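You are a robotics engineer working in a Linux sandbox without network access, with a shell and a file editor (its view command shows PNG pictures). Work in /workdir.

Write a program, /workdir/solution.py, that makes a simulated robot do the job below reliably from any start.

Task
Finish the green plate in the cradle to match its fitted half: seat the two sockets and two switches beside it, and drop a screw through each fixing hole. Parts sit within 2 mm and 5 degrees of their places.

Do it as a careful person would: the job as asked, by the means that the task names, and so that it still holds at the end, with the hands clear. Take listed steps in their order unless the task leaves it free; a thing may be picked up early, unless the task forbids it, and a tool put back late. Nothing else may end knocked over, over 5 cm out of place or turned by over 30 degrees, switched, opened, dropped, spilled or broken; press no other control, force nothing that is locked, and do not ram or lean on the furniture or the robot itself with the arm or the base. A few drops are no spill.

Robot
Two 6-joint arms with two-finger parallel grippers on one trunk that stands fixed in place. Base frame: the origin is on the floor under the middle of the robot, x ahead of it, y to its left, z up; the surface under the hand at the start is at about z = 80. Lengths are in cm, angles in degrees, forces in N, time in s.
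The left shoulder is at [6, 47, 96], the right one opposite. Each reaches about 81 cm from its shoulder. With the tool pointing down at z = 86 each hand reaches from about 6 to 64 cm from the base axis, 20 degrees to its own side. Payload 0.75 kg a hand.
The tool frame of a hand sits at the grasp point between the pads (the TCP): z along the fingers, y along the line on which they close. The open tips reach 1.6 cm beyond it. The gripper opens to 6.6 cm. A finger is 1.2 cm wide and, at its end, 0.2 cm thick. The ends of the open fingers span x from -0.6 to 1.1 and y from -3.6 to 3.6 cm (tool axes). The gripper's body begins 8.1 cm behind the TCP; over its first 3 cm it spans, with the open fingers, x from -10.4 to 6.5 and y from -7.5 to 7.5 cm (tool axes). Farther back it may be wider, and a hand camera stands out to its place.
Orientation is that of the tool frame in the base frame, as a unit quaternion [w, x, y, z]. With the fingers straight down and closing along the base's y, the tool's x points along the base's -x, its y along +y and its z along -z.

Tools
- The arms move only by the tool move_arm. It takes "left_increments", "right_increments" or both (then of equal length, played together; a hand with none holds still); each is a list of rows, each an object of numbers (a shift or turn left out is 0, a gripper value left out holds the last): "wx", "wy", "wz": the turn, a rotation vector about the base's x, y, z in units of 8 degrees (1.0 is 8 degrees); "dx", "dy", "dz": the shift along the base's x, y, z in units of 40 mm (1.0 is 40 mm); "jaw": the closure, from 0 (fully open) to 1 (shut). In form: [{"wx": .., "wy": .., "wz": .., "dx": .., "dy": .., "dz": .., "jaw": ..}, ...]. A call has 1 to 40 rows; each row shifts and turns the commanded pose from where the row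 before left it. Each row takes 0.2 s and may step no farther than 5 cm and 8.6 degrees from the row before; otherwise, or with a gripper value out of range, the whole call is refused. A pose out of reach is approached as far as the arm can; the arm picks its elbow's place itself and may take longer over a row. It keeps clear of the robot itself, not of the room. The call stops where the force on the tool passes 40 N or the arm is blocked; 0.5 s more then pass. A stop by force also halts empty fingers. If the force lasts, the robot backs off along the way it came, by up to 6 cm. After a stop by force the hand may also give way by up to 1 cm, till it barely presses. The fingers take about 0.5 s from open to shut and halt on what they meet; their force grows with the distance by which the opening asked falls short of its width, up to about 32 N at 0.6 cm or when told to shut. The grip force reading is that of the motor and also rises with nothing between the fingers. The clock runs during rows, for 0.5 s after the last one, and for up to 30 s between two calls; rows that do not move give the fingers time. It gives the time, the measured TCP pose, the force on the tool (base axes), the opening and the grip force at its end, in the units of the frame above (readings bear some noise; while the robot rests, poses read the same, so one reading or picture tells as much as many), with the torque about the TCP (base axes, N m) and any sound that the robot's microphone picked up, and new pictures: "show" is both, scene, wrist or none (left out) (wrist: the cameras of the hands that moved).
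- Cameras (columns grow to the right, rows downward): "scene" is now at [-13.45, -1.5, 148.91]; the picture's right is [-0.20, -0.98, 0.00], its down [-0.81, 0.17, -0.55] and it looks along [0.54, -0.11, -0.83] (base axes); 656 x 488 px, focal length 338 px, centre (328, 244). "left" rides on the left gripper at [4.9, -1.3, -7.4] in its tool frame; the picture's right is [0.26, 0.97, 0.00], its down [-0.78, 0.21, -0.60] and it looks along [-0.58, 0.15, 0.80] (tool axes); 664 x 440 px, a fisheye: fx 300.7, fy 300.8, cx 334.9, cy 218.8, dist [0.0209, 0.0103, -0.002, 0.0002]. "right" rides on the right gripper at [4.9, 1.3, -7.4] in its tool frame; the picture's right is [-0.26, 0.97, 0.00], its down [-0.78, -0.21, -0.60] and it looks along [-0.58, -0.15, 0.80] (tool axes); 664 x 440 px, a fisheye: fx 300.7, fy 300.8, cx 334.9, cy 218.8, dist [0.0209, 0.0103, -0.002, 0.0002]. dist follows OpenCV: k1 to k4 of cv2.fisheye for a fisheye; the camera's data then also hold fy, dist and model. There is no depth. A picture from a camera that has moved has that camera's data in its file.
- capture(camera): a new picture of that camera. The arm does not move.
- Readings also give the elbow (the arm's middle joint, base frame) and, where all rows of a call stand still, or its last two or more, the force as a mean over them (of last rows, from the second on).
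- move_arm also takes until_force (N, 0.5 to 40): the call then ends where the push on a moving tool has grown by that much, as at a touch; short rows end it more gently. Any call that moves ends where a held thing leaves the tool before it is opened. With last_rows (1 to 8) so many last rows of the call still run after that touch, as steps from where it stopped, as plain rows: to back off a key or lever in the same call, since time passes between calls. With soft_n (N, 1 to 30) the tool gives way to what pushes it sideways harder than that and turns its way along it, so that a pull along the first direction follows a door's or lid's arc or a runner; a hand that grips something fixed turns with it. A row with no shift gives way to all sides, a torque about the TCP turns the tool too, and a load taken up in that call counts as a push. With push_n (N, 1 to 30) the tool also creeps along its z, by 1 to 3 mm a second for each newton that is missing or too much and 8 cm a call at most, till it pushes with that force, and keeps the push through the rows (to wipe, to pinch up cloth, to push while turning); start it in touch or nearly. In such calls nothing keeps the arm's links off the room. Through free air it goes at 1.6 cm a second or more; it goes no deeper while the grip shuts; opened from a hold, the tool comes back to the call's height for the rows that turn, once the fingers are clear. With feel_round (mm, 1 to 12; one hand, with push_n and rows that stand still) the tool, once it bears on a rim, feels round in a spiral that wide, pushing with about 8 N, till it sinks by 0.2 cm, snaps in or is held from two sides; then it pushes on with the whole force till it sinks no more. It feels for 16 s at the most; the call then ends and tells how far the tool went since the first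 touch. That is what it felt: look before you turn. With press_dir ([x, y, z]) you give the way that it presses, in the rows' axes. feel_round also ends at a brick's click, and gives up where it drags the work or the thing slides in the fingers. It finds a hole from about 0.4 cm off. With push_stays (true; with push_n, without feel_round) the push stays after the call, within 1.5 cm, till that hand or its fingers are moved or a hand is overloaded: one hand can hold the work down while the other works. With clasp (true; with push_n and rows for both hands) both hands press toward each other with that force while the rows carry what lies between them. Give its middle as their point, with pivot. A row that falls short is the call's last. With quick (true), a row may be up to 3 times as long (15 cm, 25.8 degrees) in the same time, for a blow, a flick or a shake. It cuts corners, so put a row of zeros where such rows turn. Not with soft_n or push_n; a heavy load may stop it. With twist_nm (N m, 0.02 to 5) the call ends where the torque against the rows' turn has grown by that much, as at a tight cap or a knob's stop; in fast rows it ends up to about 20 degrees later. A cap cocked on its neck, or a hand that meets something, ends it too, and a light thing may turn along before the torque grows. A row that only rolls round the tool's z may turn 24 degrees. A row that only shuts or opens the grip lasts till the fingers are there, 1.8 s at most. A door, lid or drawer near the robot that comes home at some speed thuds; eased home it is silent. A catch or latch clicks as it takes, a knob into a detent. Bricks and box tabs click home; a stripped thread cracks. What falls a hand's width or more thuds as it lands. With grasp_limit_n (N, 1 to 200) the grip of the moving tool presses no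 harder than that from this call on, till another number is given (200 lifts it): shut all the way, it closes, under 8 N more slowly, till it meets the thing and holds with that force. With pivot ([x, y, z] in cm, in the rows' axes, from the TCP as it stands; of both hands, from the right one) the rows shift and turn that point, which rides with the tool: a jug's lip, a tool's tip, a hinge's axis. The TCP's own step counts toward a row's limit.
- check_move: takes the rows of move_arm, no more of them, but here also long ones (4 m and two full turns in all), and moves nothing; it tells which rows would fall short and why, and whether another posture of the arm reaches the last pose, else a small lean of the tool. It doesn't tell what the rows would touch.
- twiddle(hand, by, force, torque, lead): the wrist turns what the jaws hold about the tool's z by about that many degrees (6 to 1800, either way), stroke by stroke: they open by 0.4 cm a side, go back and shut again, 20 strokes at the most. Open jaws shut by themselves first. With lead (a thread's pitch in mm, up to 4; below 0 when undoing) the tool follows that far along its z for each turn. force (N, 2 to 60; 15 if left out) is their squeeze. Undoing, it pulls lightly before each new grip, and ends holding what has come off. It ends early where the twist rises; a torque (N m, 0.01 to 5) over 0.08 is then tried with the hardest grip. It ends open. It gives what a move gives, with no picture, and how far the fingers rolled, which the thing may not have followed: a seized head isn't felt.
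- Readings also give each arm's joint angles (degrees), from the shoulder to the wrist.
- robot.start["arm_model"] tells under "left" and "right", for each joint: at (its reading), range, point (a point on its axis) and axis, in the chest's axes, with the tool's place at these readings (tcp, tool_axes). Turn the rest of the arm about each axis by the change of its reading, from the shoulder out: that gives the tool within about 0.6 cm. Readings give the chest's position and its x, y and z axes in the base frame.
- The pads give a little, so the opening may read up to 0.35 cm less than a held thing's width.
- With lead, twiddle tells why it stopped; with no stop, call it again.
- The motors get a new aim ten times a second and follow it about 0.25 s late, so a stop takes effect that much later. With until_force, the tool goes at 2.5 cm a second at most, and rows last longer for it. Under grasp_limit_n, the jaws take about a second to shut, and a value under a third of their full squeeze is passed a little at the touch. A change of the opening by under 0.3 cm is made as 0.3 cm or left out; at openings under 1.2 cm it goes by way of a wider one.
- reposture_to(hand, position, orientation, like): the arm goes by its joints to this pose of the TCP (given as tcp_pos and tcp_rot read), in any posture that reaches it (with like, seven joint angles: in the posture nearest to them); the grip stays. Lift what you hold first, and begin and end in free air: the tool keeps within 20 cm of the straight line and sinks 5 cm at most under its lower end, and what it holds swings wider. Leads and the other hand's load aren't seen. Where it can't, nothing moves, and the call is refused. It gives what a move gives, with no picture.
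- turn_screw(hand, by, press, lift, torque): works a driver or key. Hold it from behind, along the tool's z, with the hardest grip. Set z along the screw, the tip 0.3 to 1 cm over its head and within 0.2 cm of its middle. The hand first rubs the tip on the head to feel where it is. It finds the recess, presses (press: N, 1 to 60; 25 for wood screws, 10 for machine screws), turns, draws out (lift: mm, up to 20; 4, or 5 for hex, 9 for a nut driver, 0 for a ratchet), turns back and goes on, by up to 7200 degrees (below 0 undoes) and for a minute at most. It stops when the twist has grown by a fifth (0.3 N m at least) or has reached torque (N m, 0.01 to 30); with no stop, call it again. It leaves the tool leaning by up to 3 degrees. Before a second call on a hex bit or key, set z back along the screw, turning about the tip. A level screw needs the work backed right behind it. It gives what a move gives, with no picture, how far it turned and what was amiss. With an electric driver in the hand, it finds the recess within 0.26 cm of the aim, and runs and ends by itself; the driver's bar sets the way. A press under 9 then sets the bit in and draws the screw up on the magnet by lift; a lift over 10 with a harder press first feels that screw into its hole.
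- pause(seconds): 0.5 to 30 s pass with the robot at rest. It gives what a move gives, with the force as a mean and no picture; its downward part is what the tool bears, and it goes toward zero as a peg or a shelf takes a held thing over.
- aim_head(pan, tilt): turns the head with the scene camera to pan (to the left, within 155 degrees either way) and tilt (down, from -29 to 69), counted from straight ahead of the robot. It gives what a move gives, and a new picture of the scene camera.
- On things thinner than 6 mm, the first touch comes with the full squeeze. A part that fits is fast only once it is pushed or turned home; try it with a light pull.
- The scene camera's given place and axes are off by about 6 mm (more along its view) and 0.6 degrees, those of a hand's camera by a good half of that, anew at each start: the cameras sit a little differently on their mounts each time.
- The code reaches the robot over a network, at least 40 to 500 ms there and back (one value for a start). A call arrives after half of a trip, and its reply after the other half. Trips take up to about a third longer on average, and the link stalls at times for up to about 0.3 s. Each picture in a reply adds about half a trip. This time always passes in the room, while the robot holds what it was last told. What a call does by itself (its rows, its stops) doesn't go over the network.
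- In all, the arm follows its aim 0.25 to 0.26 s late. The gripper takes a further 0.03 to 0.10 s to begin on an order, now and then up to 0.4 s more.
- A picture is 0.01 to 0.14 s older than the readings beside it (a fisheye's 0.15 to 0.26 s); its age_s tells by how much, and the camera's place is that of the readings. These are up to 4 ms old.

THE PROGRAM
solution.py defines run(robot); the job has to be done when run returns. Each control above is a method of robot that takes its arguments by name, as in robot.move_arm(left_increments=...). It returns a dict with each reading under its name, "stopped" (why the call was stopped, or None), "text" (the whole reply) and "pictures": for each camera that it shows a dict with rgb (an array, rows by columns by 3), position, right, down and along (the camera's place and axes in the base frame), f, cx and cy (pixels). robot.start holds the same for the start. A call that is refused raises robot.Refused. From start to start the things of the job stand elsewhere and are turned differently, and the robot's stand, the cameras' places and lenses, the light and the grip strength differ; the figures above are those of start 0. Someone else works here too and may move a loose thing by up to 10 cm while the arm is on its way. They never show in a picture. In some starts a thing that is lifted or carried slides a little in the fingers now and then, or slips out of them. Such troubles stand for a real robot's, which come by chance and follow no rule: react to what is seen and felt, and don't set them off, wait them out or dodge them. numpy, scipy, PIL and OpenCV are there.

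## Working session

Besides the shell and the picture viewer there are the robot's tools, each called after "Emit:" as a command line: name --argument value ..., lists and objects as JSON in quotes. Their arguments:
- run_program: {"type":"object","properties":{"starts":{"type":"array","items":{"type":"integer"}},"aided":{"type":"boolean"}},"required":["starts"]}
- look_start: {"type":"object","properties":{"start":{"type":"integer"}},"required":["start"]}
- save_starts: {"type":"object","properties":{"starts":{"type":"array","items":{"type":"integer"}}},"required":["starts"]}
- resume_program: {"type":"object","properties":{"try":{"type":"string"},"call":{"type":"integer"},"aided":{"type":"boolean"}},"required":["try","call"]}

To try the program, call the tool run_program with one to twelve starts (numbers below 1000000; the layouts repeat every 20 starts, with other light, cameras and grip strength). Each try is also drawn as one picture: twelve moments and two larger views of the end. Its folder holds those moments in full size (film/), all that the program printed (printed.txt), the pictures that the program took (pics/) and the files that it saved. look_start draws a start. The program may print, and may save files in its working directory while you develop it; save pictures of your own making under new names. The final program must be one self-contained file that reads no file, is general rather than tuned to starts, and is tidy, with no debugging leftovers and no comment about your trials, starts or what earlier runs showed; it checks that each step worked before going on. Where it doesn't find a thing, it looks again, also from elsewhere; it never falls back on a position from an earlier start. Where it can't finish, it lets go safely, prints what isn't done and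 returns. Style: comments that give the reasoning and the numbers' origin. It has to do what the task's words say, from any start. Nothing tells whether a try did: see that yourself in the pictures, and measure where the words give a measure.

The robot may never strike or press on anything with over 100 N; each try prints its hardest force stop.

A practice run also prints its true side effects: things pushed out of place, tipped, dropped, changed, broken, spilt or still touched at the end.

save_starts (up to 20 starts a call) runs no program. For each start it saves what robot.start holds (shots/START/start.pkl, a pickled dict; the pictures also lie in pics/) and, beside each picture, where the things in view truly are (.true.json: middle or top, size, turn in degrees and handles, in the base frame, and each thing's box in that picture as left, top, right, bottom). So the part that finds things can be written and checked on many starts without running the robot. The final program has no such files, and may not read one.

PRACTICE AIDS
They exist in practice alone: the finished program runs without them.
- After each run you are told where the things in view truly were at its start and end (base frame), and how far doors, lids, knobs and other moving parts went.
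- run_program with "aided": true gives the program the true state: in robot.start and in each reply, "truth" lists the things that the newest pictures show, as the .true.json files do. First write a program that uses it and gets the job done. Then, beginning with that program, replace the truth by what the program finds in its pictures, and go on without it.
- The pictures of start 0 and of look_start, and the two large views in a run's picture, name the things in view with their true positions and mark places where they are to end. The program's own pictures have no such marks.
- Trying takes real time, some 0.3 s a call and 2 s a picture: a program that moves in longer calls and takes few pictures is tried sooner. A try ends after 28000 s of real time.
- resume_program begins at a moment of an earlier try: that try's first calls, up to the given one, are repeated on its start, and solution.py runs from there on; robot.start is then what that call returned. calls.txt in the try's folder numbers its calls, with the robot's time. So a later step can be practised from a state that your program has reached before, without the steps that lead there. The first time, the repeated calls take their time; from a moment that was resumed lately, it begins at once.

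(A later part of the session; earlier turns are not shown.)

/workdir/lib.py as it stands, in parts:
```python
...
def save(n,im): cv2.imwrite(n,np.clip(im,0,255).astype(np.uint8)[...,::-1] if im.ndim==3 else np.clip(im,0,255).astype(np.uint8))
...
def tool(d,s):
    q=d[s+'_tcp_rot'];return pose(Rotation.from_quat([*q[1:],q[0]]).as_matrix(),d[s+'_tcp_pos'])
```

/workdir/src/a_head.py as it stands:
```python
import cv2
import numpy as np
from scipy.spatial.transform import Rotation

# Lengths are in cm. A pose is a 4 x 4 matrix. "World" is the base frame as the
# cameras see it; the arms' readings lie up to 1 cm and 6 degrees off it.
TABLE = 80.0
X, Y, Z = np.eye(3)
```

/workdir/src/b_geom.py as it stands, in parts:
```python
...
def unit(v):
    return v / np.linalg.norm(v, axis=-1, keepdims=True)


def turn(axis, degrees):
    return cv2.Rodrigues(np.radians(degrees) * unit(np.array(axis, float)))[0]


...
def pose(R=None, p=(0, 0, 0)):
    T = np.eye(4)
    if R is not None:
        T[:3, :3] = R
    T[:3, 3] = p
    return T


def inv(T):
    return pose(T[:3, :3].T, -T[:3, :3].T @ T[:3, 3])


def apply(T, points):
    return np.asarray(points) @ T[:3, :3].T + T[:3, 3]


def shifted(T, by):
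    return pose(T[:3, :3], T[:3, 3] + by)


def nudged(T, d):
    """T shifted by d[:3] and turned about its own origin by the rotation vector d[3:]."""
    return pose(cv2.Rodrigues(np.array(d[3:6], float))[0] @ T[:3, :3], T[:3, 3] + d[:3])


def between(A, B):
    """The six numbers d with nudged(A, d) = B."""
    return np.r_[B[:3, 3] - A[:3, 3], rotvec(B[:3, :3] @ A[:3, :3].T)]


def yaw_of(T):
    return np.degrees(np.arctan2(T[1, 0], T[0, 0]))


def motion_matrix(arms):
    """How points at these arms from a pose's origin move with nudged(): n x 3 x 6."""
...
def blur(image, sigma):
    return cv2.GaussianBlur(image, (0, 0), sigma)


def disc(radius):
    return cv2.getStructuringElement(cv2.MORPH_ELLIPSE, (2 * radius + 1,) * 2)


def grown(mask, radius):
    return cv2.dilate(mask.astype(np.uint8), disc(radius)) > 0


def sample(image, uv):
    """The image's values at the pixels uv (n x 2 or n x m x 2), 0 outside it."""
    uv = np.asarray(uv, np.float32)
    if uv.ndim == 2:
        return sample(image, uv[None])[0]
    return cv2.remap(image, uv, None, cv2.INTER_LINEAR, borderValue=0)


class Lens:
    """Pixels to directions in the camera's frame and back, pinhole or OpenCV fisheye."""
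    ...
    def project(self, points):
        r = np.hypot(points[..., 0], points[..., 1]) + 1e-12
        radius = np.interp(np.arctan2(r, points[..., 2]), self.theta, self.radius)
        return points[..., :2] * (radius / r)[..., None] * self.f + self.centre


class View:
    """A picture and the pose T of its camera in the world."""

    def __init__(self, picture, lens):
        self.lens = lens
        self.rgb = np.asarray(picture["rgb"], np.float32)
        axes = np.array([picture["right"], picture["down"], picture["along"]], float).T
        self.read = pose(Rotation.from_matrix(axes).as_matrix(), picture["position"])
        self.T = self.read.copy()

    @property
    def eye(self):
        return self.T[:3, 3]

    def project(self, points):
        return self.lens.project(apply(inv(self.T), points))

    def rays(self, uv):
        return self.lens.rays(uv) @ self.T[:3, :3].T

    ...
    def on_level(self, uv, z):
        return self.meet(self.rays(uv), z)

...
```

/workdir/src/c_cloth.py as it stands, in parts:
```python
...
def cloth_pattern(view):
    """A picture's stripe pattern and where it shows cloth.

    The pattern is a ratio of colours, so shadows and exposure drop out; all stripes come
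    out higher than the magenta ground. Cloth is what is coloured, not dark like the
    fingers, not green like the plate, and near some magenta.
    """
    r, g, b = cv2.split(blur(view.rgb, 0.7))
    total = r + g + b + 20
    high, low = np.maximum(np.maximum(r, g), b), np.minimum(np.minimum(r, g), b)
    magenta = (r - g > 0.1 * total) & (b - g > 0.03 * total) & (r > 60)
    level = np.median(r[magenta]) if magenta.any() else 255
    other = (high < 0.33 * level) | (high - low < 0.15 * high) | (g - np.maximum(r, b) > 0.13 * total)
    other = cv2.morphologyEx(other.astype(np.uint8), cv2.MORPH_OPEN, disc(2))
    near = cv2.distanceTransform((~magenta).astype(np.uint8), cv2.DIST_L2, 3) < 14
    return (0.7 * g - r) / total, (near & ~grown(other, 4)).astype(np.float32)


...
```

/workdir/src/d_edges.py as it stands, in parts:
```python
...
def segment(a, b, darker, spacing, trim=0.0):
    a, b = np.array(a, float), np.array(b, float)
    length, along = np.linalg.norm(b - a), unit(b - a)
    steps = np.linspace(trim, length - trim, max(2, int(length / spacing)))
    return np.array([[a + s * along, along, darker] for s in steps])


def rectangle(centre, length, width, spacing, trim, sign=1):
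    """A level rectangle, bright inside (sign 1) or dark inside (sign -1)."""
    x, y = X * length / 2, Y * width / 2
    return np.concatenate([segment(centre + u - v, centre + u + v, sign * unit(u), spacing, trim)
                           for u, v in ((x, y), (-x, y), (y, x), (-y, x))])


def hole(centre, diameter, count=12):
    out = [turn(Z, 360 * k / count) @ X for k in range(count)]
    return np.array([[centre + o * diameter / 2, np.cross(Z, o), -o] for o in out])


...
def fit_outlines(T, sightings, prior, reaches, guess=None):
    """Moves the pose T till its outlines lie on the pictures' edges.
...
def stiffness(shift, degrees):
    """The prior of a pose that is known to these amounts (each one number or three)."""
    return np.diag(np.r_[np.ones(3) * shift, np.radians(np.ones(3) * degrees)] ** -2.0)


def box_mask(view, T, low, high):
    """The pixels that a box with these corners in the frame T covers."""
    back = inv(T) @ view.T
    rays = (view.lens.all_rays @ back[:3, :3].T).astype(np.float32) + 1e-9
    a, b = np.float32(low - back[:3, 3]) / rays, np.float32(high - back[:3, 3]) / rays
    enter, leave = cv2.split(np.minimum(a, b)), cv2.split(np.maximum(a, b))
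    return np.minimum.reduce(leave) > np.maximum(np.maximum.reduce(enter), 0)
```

View /workdir/m.png

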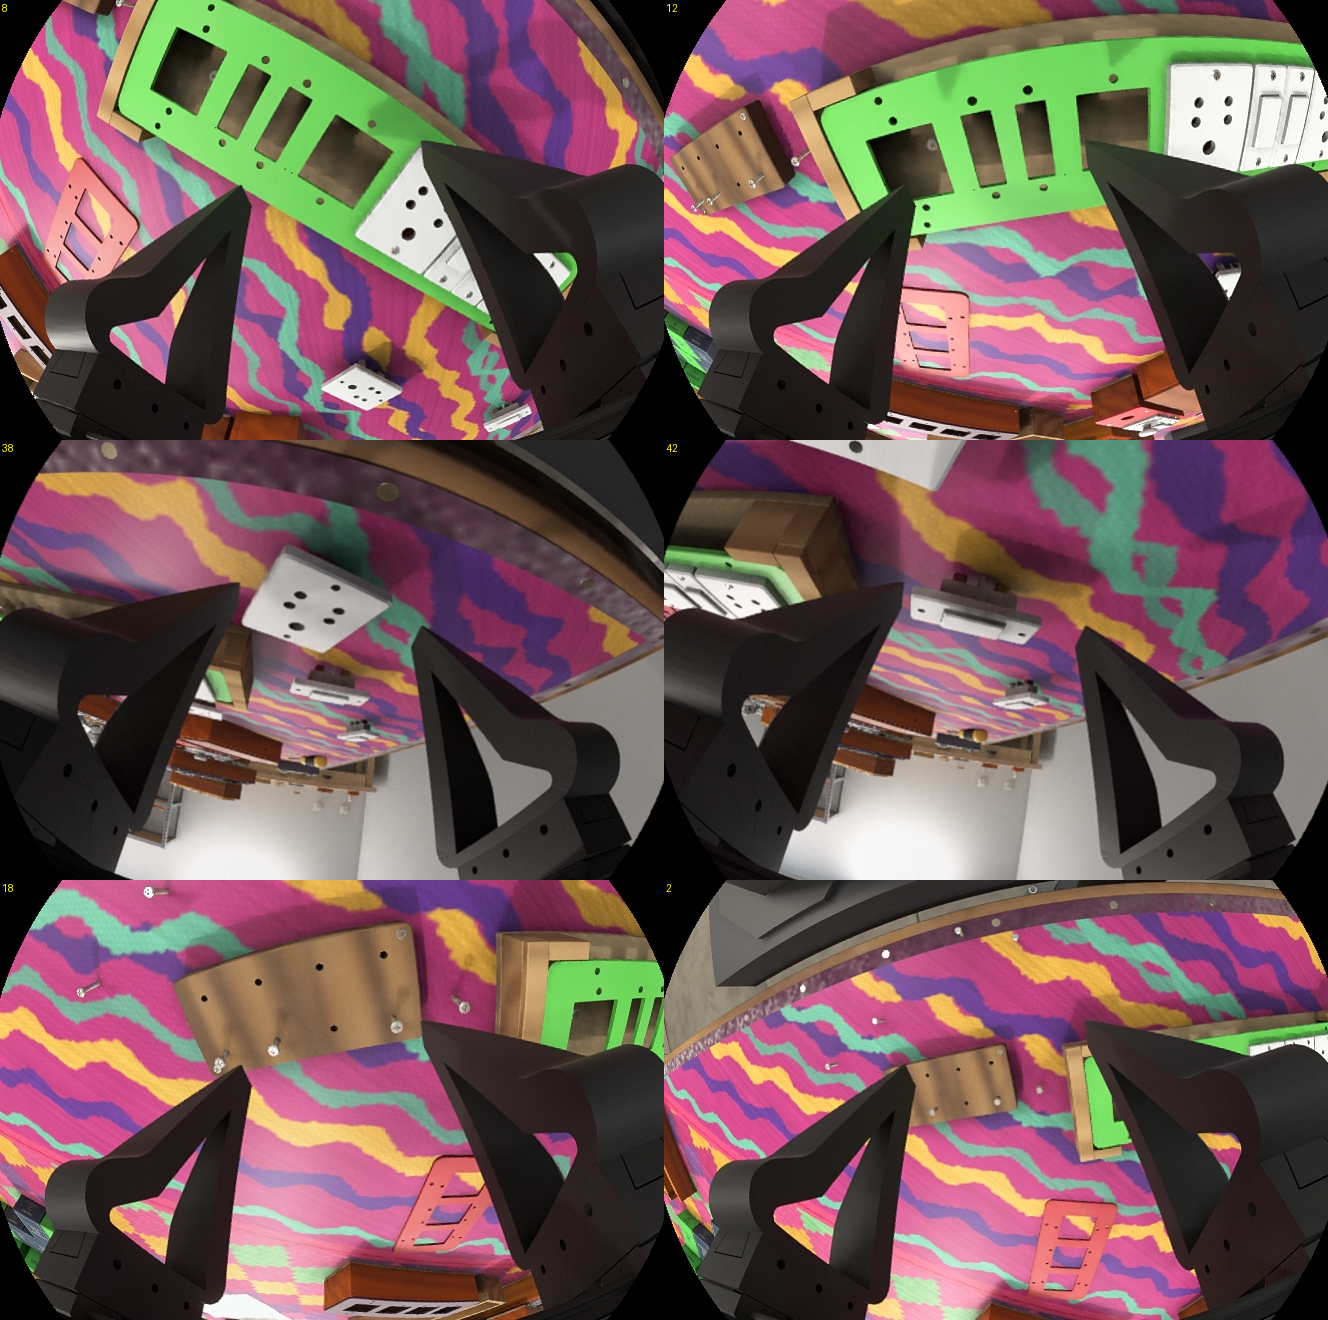

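```bash
cd /workdir && cat > src/g_chain.py <<'E'


# ---------------------------------------------------------------- the arms

def aimed(yaw, tilt=0.0):
    """The hand's axes. At 0, 0 the fingers point down and close along y, with the camera on
    the near side. A tilt turns them about that closing line; above 0 the camera rises."""
    return turn(Z, yaw) @ turn(Y, tilt) @ np.diag([-1.0, 1, -1])


def bearing(v):
    return np.degrees(np.arctan2(v[1], v[0]))


class Chain:
    """An arm's kinematics, from the joints to the hand frame: the tool's axes, with the
    origin midway between the ends of the fingertips."""
    USED = [0, 1, 3, 4, 5, 6]                     # the model's third joint is a blank
    TIPS = pose(None, (0.27, 0, 1.55))            # the hand frame in the tool frame

    def __init__(self, start, side):
        model = start["arm_model"][side]
        chest = pose(np.array(start["chest axes"]).T, start["chest position"])
        self.rest = np.radians(np.array(model["at"])[self.USED])
        self.low, self.high = np.radians(np.array(model["range"])[self.USED]).T
        self.points = apply(chest, np.array(model["point"])[self.USED])
        self.axes = unit(np.array(model["axis"])[self.USED] @ chest[:3, :3].T)
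        axes = Rotation.from_matrix(np.array(model["tool_axes"]).T).as_matrix()
        self.hand = chest @ pose(axes, model["tcp"]) @ self.TIPS
        self.shoulder = self.points[1]

    def links(self, q):
        """The hand's pose, and a point and the direction of each joint's axis."""
        T, points, axes = np.eye(4), [], []
        for point, axis, change in zip(self.points, self.axes, q - self.rest):
            points.append(T[:3, :3] @ point + T[:3, 3])
            axes.append(T[:3, :3] @ axis)
            R = cv2.Rodrigues(axis * change)[0]
            T = T @ pose(R, point - R @ point)
        return T @ self.hand, np.array(points), np.array(axes)

    def forward(self, q):
        return self.links(q)[0]

    def jacobian(self, q):
        T, points, axes = self.links(q)
        return T, np.vstack([np.cross(axes, T[:3, 3] - points).T, axes.T])

    def loads(self, q):
        """Gravity's torque on each joint, with upper arm, forearm and hand weighing 1 each."""
        T, points, axes = self.links(q)
        load = np.zeros(6)
        for a, b, borne in ((points[1], points[2], 2), (points[2], points[4], 3), (points[4], T[:3, 3], 6)):
            load[:borne] += (np.cross((a + b) / 2 - points[:borne], -Z) * axes[:borne]).sum(1)
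        return load

    def seed(self, goal):
        """The usual elbow-up posture, with the waist and the last joint turned to the goal."""
        q = np.radians([0.0, 15, 95, 0, 70, 0])
        for k in (0, 5):
            T, points, axes = self.links(q)
            a, b = (M[:3, 1] if k else M[:3, 3] - points[0] for M in (T, goal))
            q[k] = np.radians((bearing(b) - bearing(a) + 180) % 360 - 180) * np.sign(axes[k, 2])
        return np.clip(q, self.low, self.high)

    def inverse(self, goal, q):
        """The joints near q that give this hand pose, or None."""
        weight = np.array([1, 1, 1, 20, 20, 20.0])
        for _ in range(25):
            T, J = self.jacobian(q)
            error, J = between(T, goal) * weight, J * weight[:, None]
            if np.abs(error).max() < 1e-3:
                return q
            step = np.linalg.solve(J.T @ J + 0.2 * np.eye(6), J.T @ error)
            q = np.clip(q + step * min(1, 0.4 / np.abs(step).max()), self.low, self.high)
        return None
E
cat > src/h_arm.py <<'E'


class Trouble(Exception):
    """A step did not work; the caller looks again and retries, or gives up."""


class Lag:
    """By how much the joints rest short of their command, learnt from every move (Kalman).

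    Its five causes, six numbers each: the offset of the robot's aim from ours, sag under
    load, friction, the growth of friction with load, and a remainder that goes with the place.
    """
    # Means and spreads are those of slow ramps of each joint in both ways (cm and degrees).
    FRICTION = np.radians([0.33, 0.3, 0.3, 0.1, 0.1, 0.3])
    GROWTH = np.radians([0, 0.004, 0.003, 0, 0, 0])
    SPREAD = np.r_[0.5, 0.5, 0.5, np.radians([1, 1, 1] + [0, 0.01, 0.02, 0.05, 0.05, 0] + [0.12] * 6
                                            + [0, 0.003, 0.003, 0.01, 0.01, 0] + [0.15] * 6)]
    DRIFT = np.r_[0.003, 0.003, 0.003, np.radians([0.03] * 3), np.zeros(24)]
    JERK = np.radians([0.1, 0.13, 0.16, 0.15, 0.15, 0.2])

    def __init__(self, chain):
        self.chain = chain
        self.causes = np.r_[np.zeros(12), self.FRICTION, self.GROWTH, np.zeros(6)]
        self.doubt = np.diag(self.SPREAD ** 2)

    def terms(self, q, way):
        load = self.chain.loads(q)
        weight = np.array([1, 1, 1, 20, 20, 20.0])
        J = self.chain.jacobian(q)[1] * weight[:, None]
        back = np.linalg.solve(J.T @ J + np.eye(6), J.T * weight)
        return np.hstack([back, np.diag(load), np.diag(way), np.diag(way * np.abs(load)), np.eye(6)])

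    def command(self, q, way=np.zeros(6)):
        """The command at which the joints slide through q in this way (1, -1), or rest (0)."""
        return q + self.terms(q, way) @ self.causes

    def learn(self, q, way, command, travelled):
        kept = np.r_[np.ones(24), np.full(6, np.exp(-travelled / 0.4))]
        self.causes = self.causes * kept
        self.doubt = self.doubt * np.outer(kept, kept) + np.diag(self.SPREAD ** 2 * (1 - kept ** 2) + self.DRIFT ** 2)
        H = self.terms(q, way)
        noise = self.JERK + (way == 0) * 2 * self.FRICTION
        gain = self.doubt @ H.T @ np.linalg.inv(H @ self.doubt @ H.T + np.diag(noise ** 2))
        self.causes = self.causes + gain @ (command - q - H @ self.causes)
        self.doubt = self.doubt - gain @ H @ self.doubt


class Arm:
    """One arm: where its hand truly is, and how to get it somewhere in spite of friction."""
    WIDE = 6.6
    # Corners of the gripper's body in the hand frame, from the robot's description.
    BODY = np.array([[x, y, -9.65] for x in (-10.7, 6.3) for y in (-7.5, 7.5)])

    def __init__(self, robot, side):
        self.robot, self.side = robot, side
        self.chain = Chain(robot.start, side)
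        self.lag = Lag(self.chain)
        self.command = self.chain.rest.copy()
        self.jaw = 0.0
        self.take(robot.start)
        picture = robot.start["pictures"][side]
        self.lens = Lens(picture)
        self.mount = inv(self.chain.forward(self.q)) @ View(picture, self.lens).read
        self.sightings = []                  # readings and true camera pose of located pictures
        self.errors = np.zeros(self.error_terms(self.q).shape[1])
        self.rest_error = np.zeros(6)

    def take(self, reply):
        """Notes a reply. The joints read to 0.1 degree only; the TCP's reading refines them."""
        q = np.radians(np.array(reply[self.side + "_joint angles"])[Chain.USED])
        w, *xyz = reply[self.side + "_tcp_rot"]
        hand = pose(Rotation.from_quat([*xyz, w]).as_matrix(), reply[self.side + "_tcp_pos"]) @ Chain.TIPS
        T, J = self.chain.jacobian(q)
        weight = np.array([150, 150, 150, 1700, 1700, 1700.0])
        A = np.vstack([J * weight[:, None], 2000 * np.eye(6)])
        self.q = q + np.linalg.lstsq(A, np.r_[between(T, hand) * weight, np.zeros(6)], rcond=None)[0]
        self.opening = reply[self.side + "_opening"]

    # ------------------------------------------------------------ true pose

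    def error_terms(self, q):
        """How the hand's true pose departs from its reading, per usual amount of each
        cause: joint zeros and scales, sag, the place of the base, the hand's own set."""
        T, J = self.chain.jacobian(q)
        base = np.vstack([motion_matrix((T[:3, 3] - self.chain.shoulder)[None])[0], np.eye(6)[3:]])
        return np.hstack([J * 0.05, J * np.sin(q) * 0.005, J * np.cos(q) * 0.005,
                          J * self.chain.loads(q) * 0.001, base * [1, 1, 0.3, 0.003, 0.003, 0.02],
                          np.kron(np.eye(2), T[:3, :3]) * [0.1, 0.1, 0.1, 0.01, 0.01, 0.01]])

    def note(self, q, camera):
        self.sightings.append((self.chain.forward(q), self.error_terms(q), camera))

    def learn(self):
        """Fits those causes to all located pictures (good to 0.2 mm and 0.1 degree). What is
        left in the newest is kept too, so that hand and target agree with that picture."""
        weight = np.array([50, 50, 50, 500, 500, 500.0])
        A = np.concatenate([terms * weight[:, None] for _, terms, _ in self.sightings])
        b = np.concatenate([between(read, camera @ inv(self.mount)) * weight
                            for read, _, camera in self.sightings])
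        trust = np.ones(len(b))
        for _ in range(3):
            self.errors = np.linalg.solve(A.T * trust @ A + np.eye(A.shape[1]), A.T * trust @ b)
            trust = 1 / (1 + ((b - A @ self.errors) / 3) ** 2)
        self.rest_error = (b - A @ self.errors)[-6:] / weight

    def error(self, q):
        return self.error_terms(q) @ self.errors + self.rest_error

    def hand_at(self, q):
        return nudged(self.chain.forward(q), self.error(q))

    @property
    def hand(self):
        return self.hand_at(self.q)

    def solve(self, goal, q):
        """The joints near q at which the hand truly has this pose, or None."""
        for _ in range(3):
            if q is not None:
                q = self.chain.inverse(nudged(goal, -self.error(q)), q)
        return q

    def posture(self, goal):
        """The joints for a pose that the arm takes with ease, else None: 8 degrees off the
        joints' ends, elbow and wrist bent, and the gripper's body off the arm's own foot."""
        q = self.solve(goal, self.chain.seed(goal))
        if q is None or min((q - self.chain.low).min(), (self.chain.high - q).min()) < np.radians(8):
            return None
        near = apply(goal, np.vstack([self.BODY, self.BODY * [1, 0, 1], self.BODY * [0, 1, 1]])) - self.chain.shoulder
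        if q[2] < np.radians(38) or q[4] < np.radians(18) or abs(q[3]) > 1.6 or np.hypot(*near.T[:2]).min() < 12:
            return None
        return q

    # ------------------------------------------------------------ moving

    def send(self, commands, **options):
        """Plays joint commands as rows. The robot keeps its aim to 0.01 cm, so the rows are
        differences of rounded places; else the roundings would add up."""
        tcp = [self.chain.forward(q) @ inv(Chain.TIPS) for q in [self.command] + commands]
        rows = []
        for A, B in zip(tcp, tcp[1:]):
            shift, spin = B[:3, 3].round(2) - A[:3, 3].round(2), np.degrees(between(A, B)[3:])
            parts = int(max(np.linalg.norm(shift) / 4.9, np.linalg.norm(spin) / 8.4)) + 1
            values = np.r_[shift / 4, spin / 8] / parts
            rows += [dict(zip(("dx", "dy", "dz", "wx", "wy", "wz"), values.tolist()), jaw=self.jaw)] * parts
        for k in range(0, len(rows), 40):
            reply = self.robot.move_arm(**{self.side + "_increments": rows[k:k + 40]}, **options)
            self.take(reply)
            if reply["stopped"]:
                self.command = self.q.copy()
                self.lag.doubt[:6, :6] += np.diag(Lag.SPREAD[:6] ** 2)
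                raise Trouble(f"the {self.side} arm was stopped: {reply['stopped']}")
        self.command = commands[-1]

    def follow(self, path, free=True):
        """Takes the joints along a path. Each is commanded ahead by its friction while it
        moves and left without strain at the end, so that it does not creep. Only a move
        through free air tells of the lag."""
        path = np.array([self.q, *path])
        steps = np.diff(path, axis=0)
        ways = np.sign(steps) * (np.abs(steps) > 1e-6) * (np.ptp(path, axis=0) > np.radians(0.08))
        commands = [self.lag.command(q, way) for q, way in zip(path[1:], ways)]
        relaxed = self.lag.command(path[-1])
        self.send(commands + [commands[-1], relaxed])
        if free:
            run = np.zeros(6)
            for step in steps:
                run = np.where(step * run < 0, 0, run) + step
            run += self.q - path[-1]
            way = np.sign(run) * (np.abs(run) > np.radians(0.2))
            driven = np.where(way * ways[-1] > 0, commands[-1], relaxed)
            self.lag.learn(self.q, way, driven, np.abs(path[-1] - path[0]).max())

    def glide(self, postures, pace=3.0, free=True):
        """Passes through the postures at up to `pace` cm a row and eases into the last one:
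        joints that arrive slowly come to rest nearest to where they should."""
        postures = np.array([self.q, *postures])
        poses = [self.chain.forward(q) for q in postures]
        moves = np.array([between(A, B) for A, B in zip(poses, poses[1:])])
        lengths = np.maximum(np.linalg.norm(moves[:, :3], axis=1), 25 * np.linalg.norm(moves[:, 3:], axis=1))
        marks = np.r_[0, np.cumsum(lengths + 1e-6)]
        stations, step = [0.0], 0.25
        while stations[-1] < marks[-1]:
            step = min(pace, 2 * step, max(0.4 * (marks[-1] - stations[-1]), 0.1))
            stations.append(stations[-1] + step)
        self.follow(np.transpose([np.interp(stations[1:], marks, joint) for joint in postures.T]), free)

    def straight(self, goals, q):
        """Postures along straight lines from q through these poses."""
        postures, start = [], self.hand_at(q)
        for goal in goals:
            move = between(start, goal)
            count = int(np.linalg.norm(move * [1, 1, 1, 15, 15, 15]) / 1.5) + 1
            for k in range(count):
                q = self.solve(nudged(start, move * (k + 1) / count), q)
                if q is None:
                    raise Trouble(f"out of the {self.side} arm's reach")
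                postures.append(q)
            start = goal
        return postures

    def line(self, *goals, pace=1.5, free=True):
        self.glide(self.straight(goals, self.q), pace, free)

    def travel(self, goal, floor):
        """Goes to a pose: up till the fingertips are at the floor height, across by the
        joints with the gripper's body over that height too, and down."""
        end = self.posture(goal)
        if end is None:
            raise Trouble(f"out of the {self.side} arm's reach")

        def lifted(T):
            lowest = min(apply(T, [3.3 * Y, -3.3 * Y])[:, 2].min(), apply(T, self.BODY)[:, 2].min())
            return shifted(T, Z * max(0, floor - lowest))
        up, down = self.straight([lifted(self.hand)], self.q), self.straight([lifted(goal)], end)[::-1]
        across = []
        for q in np.linspace(up[-1], down[0], int(np.abs(up[-1] - down[0]).max() / 0.1) + 2)[1:-1]:
            raised = self.solve(lifted(self.hand_at(q)), q)
            across.append(q if raised is None else raised)
        self.glide(up + across + down + [end])

    def set_jaw(self, opening):
        """The fingers take this opening during the next move."""
        self.jaw = float(np.clip(1 - opening / self.WIDE, 0, 1))

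    def grip(self, opening, rows=3, **options):
        self.set_jaw(opening)
        self.send([self.command] * rows, **options)
E
cat > src/e_models.py <<'E'


# ---------------------------------------------------------------- the things' shapes
# All sizes are measured on the things, in close pictures. The plate's frame lies in the
# middle of its top, x across it and y toward the fitted half. A part's frame lies in the
# middle of its face, x along it; seated, its axes are the plate's.

PLATE_TOP = TABLE + 2.85
PLATE_SIZE = (7.8, 30.3)
SLOTS = [("socket", -2.33), ("switch", -5.85), ("switch", -8.11), ("socket", -11.63)]
CUT_OUT = {"socket": (3.574, 3.27), "switch": (3.574, 1.275)}
PART_LENGTH = 5.6
PART_WIDTH = {"socket": 4.5, "switch": 2.2}
PART_TOP = TABLE + 2.05          # a loose part stands on its terminals
FLANGE = 0.5
FIXING = 2.3                     # the fixing holes lie this far from a part's middle
SOCKET_HOLES = [(1.154, 0, 0.71), (-0.197, 0.922, 0.46), (-0.197, -0.922, 0.46),
                (-1.098, 0.84, 0.46), (-1.098, -0.84, 0.46)]     # x, y, diameter; earth first
CRADLE = np.array([[-5.4, -16.8, -2.85], [5.4, 16.8, 0.9]])      # box round it, in the plate's frame


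def finger_outline(opening, eye):
    """The fingers' sharp edges that stand against the background, in the hand frame."""
    pieces = []
    for s in (1, -1):
        def inner(d):
            return np.array([-0.49 - 0.359 * d, s * (opening / 2 + 0.102 * d), -d])

        def outer(d):
            return np.array([0.49 + 0.198 * d, s * (opening / 2 + 0.206 + 0.448 * d), -d])
        pieces.append(segment(outer(0.2), outer(2.3), -s * Y, 0.08))
        if opening > 2 and s * eye[1] < opening / 2 - 0.5:
            pieces.append(segment(inner(0), inner(0) + 0.98 * X, -Z, 0.05, 0.12))
            pieces.append(segment(inner(0.3), inner(3.5), s * Y, 0.1))
    return np.concatenate(pieces)


def fit_mount(mount, views):
    """The camera's pose in the hand frame, from how the fingers show at several openings."""
    frames = []
    for view in views:
        frame = copy.copy(view)
        frame.T = np.eye(4)
        frames.append((frame, 60 * np.log(view.high + 20)))

    def sightings(T):
        return [(frame, image, finger_outline(frame.opening, inv(T)[:3, 3]), 12, None) for frame, image in frames]
    T, share, _ = fit_outlines(inv(mount), sightings, stiffness(0.5, 0.1), (24, 16, 8, 4, 2))
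    print("mount", share, between(mount, inv(T)).round(3))  #DEV
    return inv(T) if share > 0.5 else mount


def plate_sightings(view, T, empty):
    """The plate's rim, and the cut-outs and holes of the slots that are still empty."""
    rim = rectangle(np.zeros(3), *PLATE_SIZE, 0.25, 1.0)
    found = [(view, view.green, rim, 10, view.free)]
    for kind, y in empty:
        inner = [rectangle(y * Y, *CUT_OUT[kind], 0.15, 0.2, -1)] + [hole((x, y, 0), 0.39, 8) for x in (FIXING, -FIXING)]
        found.append((view, view.rgb[..., 1], np.concatenate(inner), 10, view.free))
    return found


def blobs_on_level(view, mask, z, least):
    """For each patch of the mask, taken to lie at the height z: the pose of the smallest
    rectangle round it (x along it), its length and width, and the share of it that is filled."""
    found = []
    for contour in cv2.findContours(mask.astype(np.uint8), cv2.RETR_EXTERNAL, cv2.CHAIN_APPROX_NONE)[0]:
        if cv2.contourArea(contour) >= least:
            points = np.float32(view.on_level(contour[:, 0], z)[:, :2])
            centre, (a, b), degrees = cv2.minAreaRect(points)
            T = pose(turn(Z, degrees + 90 * (a < b)), (*centre, z))
            found.append((T, max(a, b), min(a, b), cv2.contourArea(points) / (a * b + 1e-9)))
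    return found


def find_plate(view):
    """The plate's rough pose from the scene picture: the green patch of its size."""
    green = view.green > 0.15 * view.high + 5
    mask = cv2.morphologyEx((green | (view.white & grown(green, 5))).astype(np.uint8), cv2.MORPH_CLOSE, disc(2))
    for T, length, width, _ in blobs_on_level(view, mask, PLATE_TOP, 300):
        if abs(length - PLATE_SIZE[1]) < 3 and abs(width - PLATE_SIZE[0]) < 2:
            ends = [T @ pose(turn(Z, degrees)) for degrees in (90, -90)]
            half = np.array([(x, y, FLANGE) for x in (-2, -1, 0, 1, 2) for y in range(1, 14)])
            fitted = [sample(np.float32(view.white), view.project(apply(end, half))).mean() for end in ends]
            if max(fitted) - min(fitted) > 0.3:
                return ends[int(np.argmax(fitted))]
    return None
E
python3 - <<'E'
s=open('/workdir/src/a_head.py').read()
s=s.replace("import cv2\n","import copy\nfrom functools import cached_property\n\nimport cv2\n")
open('/workdir/src/a_head.py','w').write(s)
s=open('/workdir/src/b_geom.py').read()
s=s.replace('''    @property
    def eye(self):''','''    @cached_property
    def high(self):
        return np.maximum.reduce(cv2.split(self.rgb))

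    @cached_property
    def low(self):
        return np.minimum.reduce(cv2.split(self.rgb))

    @cached_property
    def green(self):
        r, g, b = cv2.split(self.rgb)
        return g - np.maximum(r, b)

    @cached_property
    def white(self):
        """The pixels as pale as the parts' faces: bright beside the cloth and nearly colourless."""
        return (self.high - self.low < 0.2 * self.high) & (self.low > 0.6 * self.level)

    @cached_property
    def magenta(self):
        """The pixels with the cloth's ground colour."""
        r, g, b = cv2.split(blur(self.rgb, 0.7))
        total = r + g + b + 20
        return (r - g > 0.1 * total) & (b - g > 0.03 * total) & (r > 60)

    @cached_property
    def level(self):
        """The cloth's brightness, as the measure of the exposure."""
        return np.median(self.high[self.magenta]) if self.magenta.any() else 200.0

    @cached_property
    def free(self):
        """1 where the black fingers and the lens's black rim are not."""
        dark = (blur(self.high, 1) < 0.3 * self.level).astype(np.uint8)
        _, labels = cv2.connectedComponents(cv2.morphologyEx(dark, cv2.MORPH_OPEN, disc(1)))
        return np.float32(~grown(np.isin(labels, labels[-1][labels[-1] > 0]), 3))

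    @property
    def eye(self):''')
open('/workdir/src/b_geom.py','w').write(s)
s=open('/workdir/src/c_cloth.py').read()
a=s.index("    high, low = np.maximum(np.maximum(r, g), b)");b=s.index("    other = (high < 0.33")
s=s[:a]+"    high, low = np.maximum.reduce([r, g, b]), np.minimum.reduce([r, g, b])\n"+s[b:]
s=s.replace("0.33 * level","0.33 * view.level").replace("(~magenta)","(~view.magenta)")
open('/workdir/src/c_cloth.py','w').write(s)
E
cat > t.py <<'E'
from lib import *
import json
ims=[]
for s in range(20):
    st=pickle.load(open(f'shots/{s}/start.pkl','rb'));p=st['pictures']['scene'];v=View(p,Lens(p))
    T=find_plate(v)
    tr=[t['centre'] for c in ('scene','right','left') for t in json.load(open(f'shots/{s}/pics/000_{c}.true.json'))['things'] if 'half' in t['name']]
    print(s,v.level,None if T is None else (T[:3,3],yaw_of(T)),tr[:1],st['head pan, tilt'])
    if s<6:
        p=st['pictures']['right'];v=View(p,Lens(p));im=v.rgb.copy();im[v.free==0]+=[0,0,150];im[v.white]=[255,255,0];ims.append(im)
save('m.png',np.vstack([np.hstack(ims[i:i+2]) for i in (0,2,4)]))
E
python3 t.py
```

```text
0 152.0 None [[37.8, -10.0, 82.4]] [-11.6, 56.3]
1 133.0 None [[37.8, -15.0, 82.4]] [-6.6, 49.1]
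2 149.0 None [[37.8, -20.0, 82.4]] [-24.5, 54.6]
3 123.0 None [[47.8, -25.0, 82.4]] [-10.6, 45.9]
4 151.0 None [[37.8, -20.0, 82.4]] [-15.2, 62.2]
5 132.0 None [[37.8, -25.0, 82.4]] [-17.5, 47.3]
6 122.0 None [[37.8, -25.0, 82.4]] [-25.8, 51.4]
7 140.0 None [[42.8, -30.0, 82.4]] [-15.9, 41.6]
8 161.0 None [[47.8, -10.0, 82.4]] [-10.8, 46.5]
9 163.0 None [[37.8, -20.0, 82.4]] [-24.6, 58.0]
10 157.0 None [[42.8, -15.0, 82.4]] [-22.6, 51.8]
11 193.0 (array([ 36.884, -19.229,  82.85 ]), np.float64(-0.16122436523437397)) [[37.8, -20.0, 82.4]] [-16.0, 51.9]
12 133.0 None [[37.8, -25.0, 82.4]] [-14.3, 46.9]
13 148.0 None [[42.8, -20.0, 82.4]] [-13.4, 58.9]
14 152.0 None [] [-1.2, 50.0]
15 174.0 None [[37.8, -30.0, 82.4]] [-18.3, 46.0]
16 159.0 None [[37.8, -10.0, 82.4]] [-10.0, 67.3]
17 182.0 None [[37.8, -20.0, 82.4]] [-17.0, 64.9]
18 160.0 None [[37.8, -15.0, 82.4]] [-6.7, 61.6]
19 154.0 None [[37.8, -20.0, 82.4]] [-14.1, 59.5]
```

View /workdir/m.png

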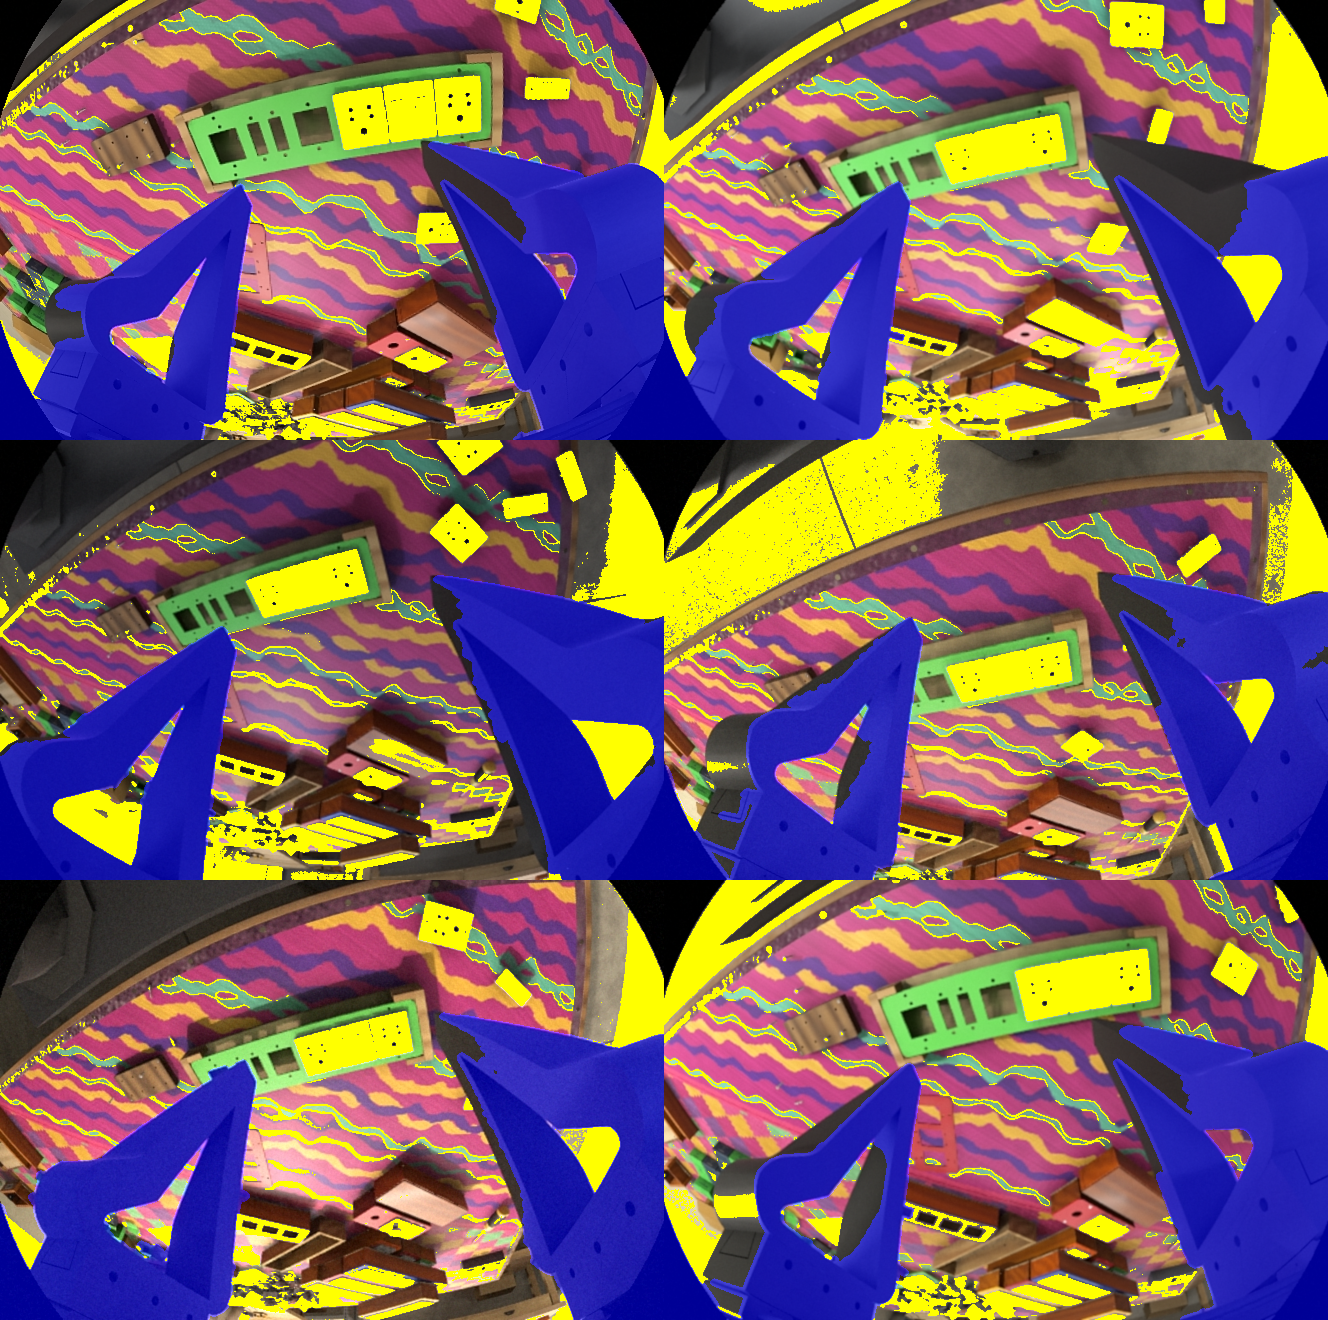

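```bash
cd /workdir && python3 - <<'E'
s=open('/workdir/src/b_geom.py').read()
a=s.index("    @cached_property\n    def free");b=s.index("    @property\n    def eye")
s=s[:a]+s[b:]
s=s.replace('''        return (self.high - self.low < 0.2 * self.high) & (self.low > 0.6 * self.level)
''','''        pale = (self.high - self.low < 0.2 * self.high) & (self.low > 0.6 * self.level)
        return cv2.morphologyEx(pale.astype(np.uint8), cv2.MORPH_OPEN, np.ones((3, 3))) > 0
''')
open('/workdir/src/b_geom.py','w').write(s)
s=open('/workdir/src/e_models.py').read()
s=s.replace('''def fit_mount(''','''def hull_mask(lens, corners):
    """The pixels that a convex body covers, given its corners in the camera's frame."""
    flat = corners[:, :2] / np.maximum(corners[:, 2:], 0.05)
    ring = cv2.convexHull(np.float32(flat))[:, 0]
    ring = unit(np.c_[ring, np.ones(len(ring))])
    rim = np.concatenate([np.linspace(a, b, 12) for a, b in zip(ring, np.roll(ring, -1, 0))])
    return cv2.fillPoly(np.zeros(lens.pixels.shape[:2], np.uint8), [np.int32(lens.project(rim).round())], 1) > 0


def finger_mask(lens, mount, opening):
    """The pixels that the fingers cover: each is a wedge on a block."""
    mask = False
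    for s in (1, -1):
        wedge = [(x, y, -d) for d in (0, 5.5) for x, y in
                 ((-0.49 - 0.359 * d, 0.102 * d), (0.49 + 0.25 * d, 0.07 * d), (0.49 + 0.198 * d, 0.206 + 0.448 * d),
                  (-0.49 - 0.3 * d, 0.206 + 0.448 * d))]
        block = [(x, y, -d) for x in (-2.2, 1.9) for y, d in ((0.6, 7.5), (1.6, 4.2), (4.0, 4.9), (4.6, 7.5))]
        for body in (wedge, block):
            mask = mask | hull_mask(lens, apply(inv(mount), (np.array(body) + opening / 2 * Y) * [1, s, 1]))
    return mask


def fit_mount(''')
s=s.replace("green = view.green > 0.15 * view.high + 5","green = view.green > 0.27 * view.high + 3")
open('/workdir/src/e_models.py','w').write(s)
s=open('/workdir/src/d_edges.py').read()
s=s[:s.index("\n\ndef box_mask")]
open('/workdir/src/d_edges.py','w').write(s)
E
cat > t.py <<'E'
from lib import *
import json
ims=[]
for s in range(20):
    st=pickle.load(open(f'shots/{s}/start.pkl','rb'));p=st['pictures']['scene'];v=View(p,Lens(p))
    T=find_plate(v)
    tr=[t['centre'] for c in ('scene','right','left') for t in json.load(open(f'shots/{s}/pics/000_{c}.true.json'))['things'] if 'half' in t['name']]
    print(s,v.level,None if T is None else (T[:3,3],yaw_of(T)),tr[:1],st['head pan, tilt'])
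L=pickle.load(open('runs/006_start0/log.pkl','rb'))
V=[]
for d in L[26:33]:
    p=d['pictures']['right'];v=View(p,Lens(p));v.opening=d['right_opening'];V.append(v)
m=inv(tool(d,'right')@Chain.TIPS)@v.read
for v in V: fit_mount(m,[v])
m=fit_mount(m,V)
for v in V[1:]:
    im=v.rgb.copy();im[finger_mask(v.lens,m,v.opening)]+=[0,60,100];ims.append(im)
save('m.png',np.vstack([np.hstack(ims[i:i+2]) for i in (0,2,4)]))
E
python3 t.py
```

```text
0 152.0 (array([ 35.751, -10.2  ,  82.85 ]), np.float64(-0.31855773925781256)) [[37.8, -10.0, 82.4]] [-11.6, 56.3]
1 133.0 (array([ 39.139, -16.279,  82.85 ]), np.float64(0.10375227034092187)) [[37.8, -15.0, 82.4]] [-6.6, 49.1]
2 149.0 (array([ 37.553, -19.599,  82.85 ]), np.float64(-0.5854949951171868)) [[37.8, -20.0, 82.4]] [-24.5, 54.6]
3 123.0 (array([ 46.515, -24.399,  82.85 ]), np.float64(-0.012985229492181012)) [[47.8, -25.0, 82.4]] [-10.6, 45.9]
4 151.0 (array([ 37.427, -19.326,  82.85 ]), np.float64(-8.05097198486328)) [[37.8, -20.0, 82.4]] [-15.2, 62.2]
5 132.0 (array([ 36.523, -24.095,  82.85 ]), np.float64(-0.9352569580078147)) [[37.8, -25.0, 82.4]] [-17.5, 47.3]
6 122.0 (array([ 38.75 , -24.612,  82.85 ]), np.float64(-0.18338775634765583)) [[37.8, -25.0, 82.4]] [-25.8, 51.4]
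7 140.0 (array([ 42.731, -29.691,  82.85 ]), np.float64(0.40157631039619457)) [[42.8, -30.0, 82.4]] [-15.9, 41.6]
8 161.0 (array([ 47.834, -10.496,  82.85 ]), np.float64(0.27325680851936096)) [[47.8, -10.0, 82.4]] [-10.8, 46.5]
9 163.0 (array([ 38.647, -19.771,  82.85 ]), np.float64(-0.7979736328124989)) [[37.8, -20.0, 82.4]] [-24.6, 58.0]
10 157.0 None [[42.8, -15.0, 82.4]] [-22.6, 51.8]
11 193.0 None [[37.8, -20.0, 82.4]] [-16.0, 51.9]
12 133.0 (array([ 36.96 , -24.427,  82.85 ]), np.float64(0.15040634572506553)) [[37.8, -25.0, 82.4]] [-14.3, 46.9]
13 148.0 (array([ 42.675, -17.917,  82.85 ]), np.float64(-0.5859985351562417)) [[42.8, -20.0, 82.4]] [-13.4, 58.9]
14 152.0 (array([42.279, -8.931, 82.85 ]), np.float64(-1.2128906250000027)) [] [-1.2, 50.0]
15 174.0 (array([ 36.661, -28.687,  82.85 ]), np.float64(-0.33093261718750167)) [[37.8, -30.0, 82.4]] [-18.3, 46.0]
16 159.0 (array([38.968, -8.872, 82.85 ]), np.float64(0.6780191659927416)) [[37.8, -10.0, 82.4]] [-10.0, 67.3]
17 182.0 (array([ 38.228, -18.857,  82.85 ]), np.float64(1.7124856710434007)) [[37.8, -20.0, 82.4]] [-17.0, 64.9]
18 160.0 (array([ 37.646, -14.523,  82.85 ]), np.float64(0.19862531125545088)) [[37.8, -15.0, 82.4]] [-6.7, 61.6]
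19 154.0 (array([ 37.62 , -19.852,  82.85 ]), np.float64(-1.4013290405273429)) [[37.8, -20.0, 82.4]] [-14.1, 59.5]
mount 1.0 [ 0.355  0.261 -0.452 -0.001 -0.     0.001]
mount 1.0 [ 0.339  0.256 -0.415 -0.001  0.     0.001]
mount 1.0 [ 0.336  0.238 -0.375  0.     0.    -0.   ]
mount 1.0 [ 0.149  0.185  0.082 -0.     0.     0.   ]
mount 1.0 [ 0.142  0.18   0.082  0.     0.    -0.   ]
mount 1.0 [ 0.137  0.179  0.084 -0.     0.     0.   ]
mount 1.0 [ 0.177  0.21   0.112 -0.     0.     0.   ]
mount 0.9135618479880775 [ 0.352  0.251 -0.433 -0.001  0.     0.001]
```

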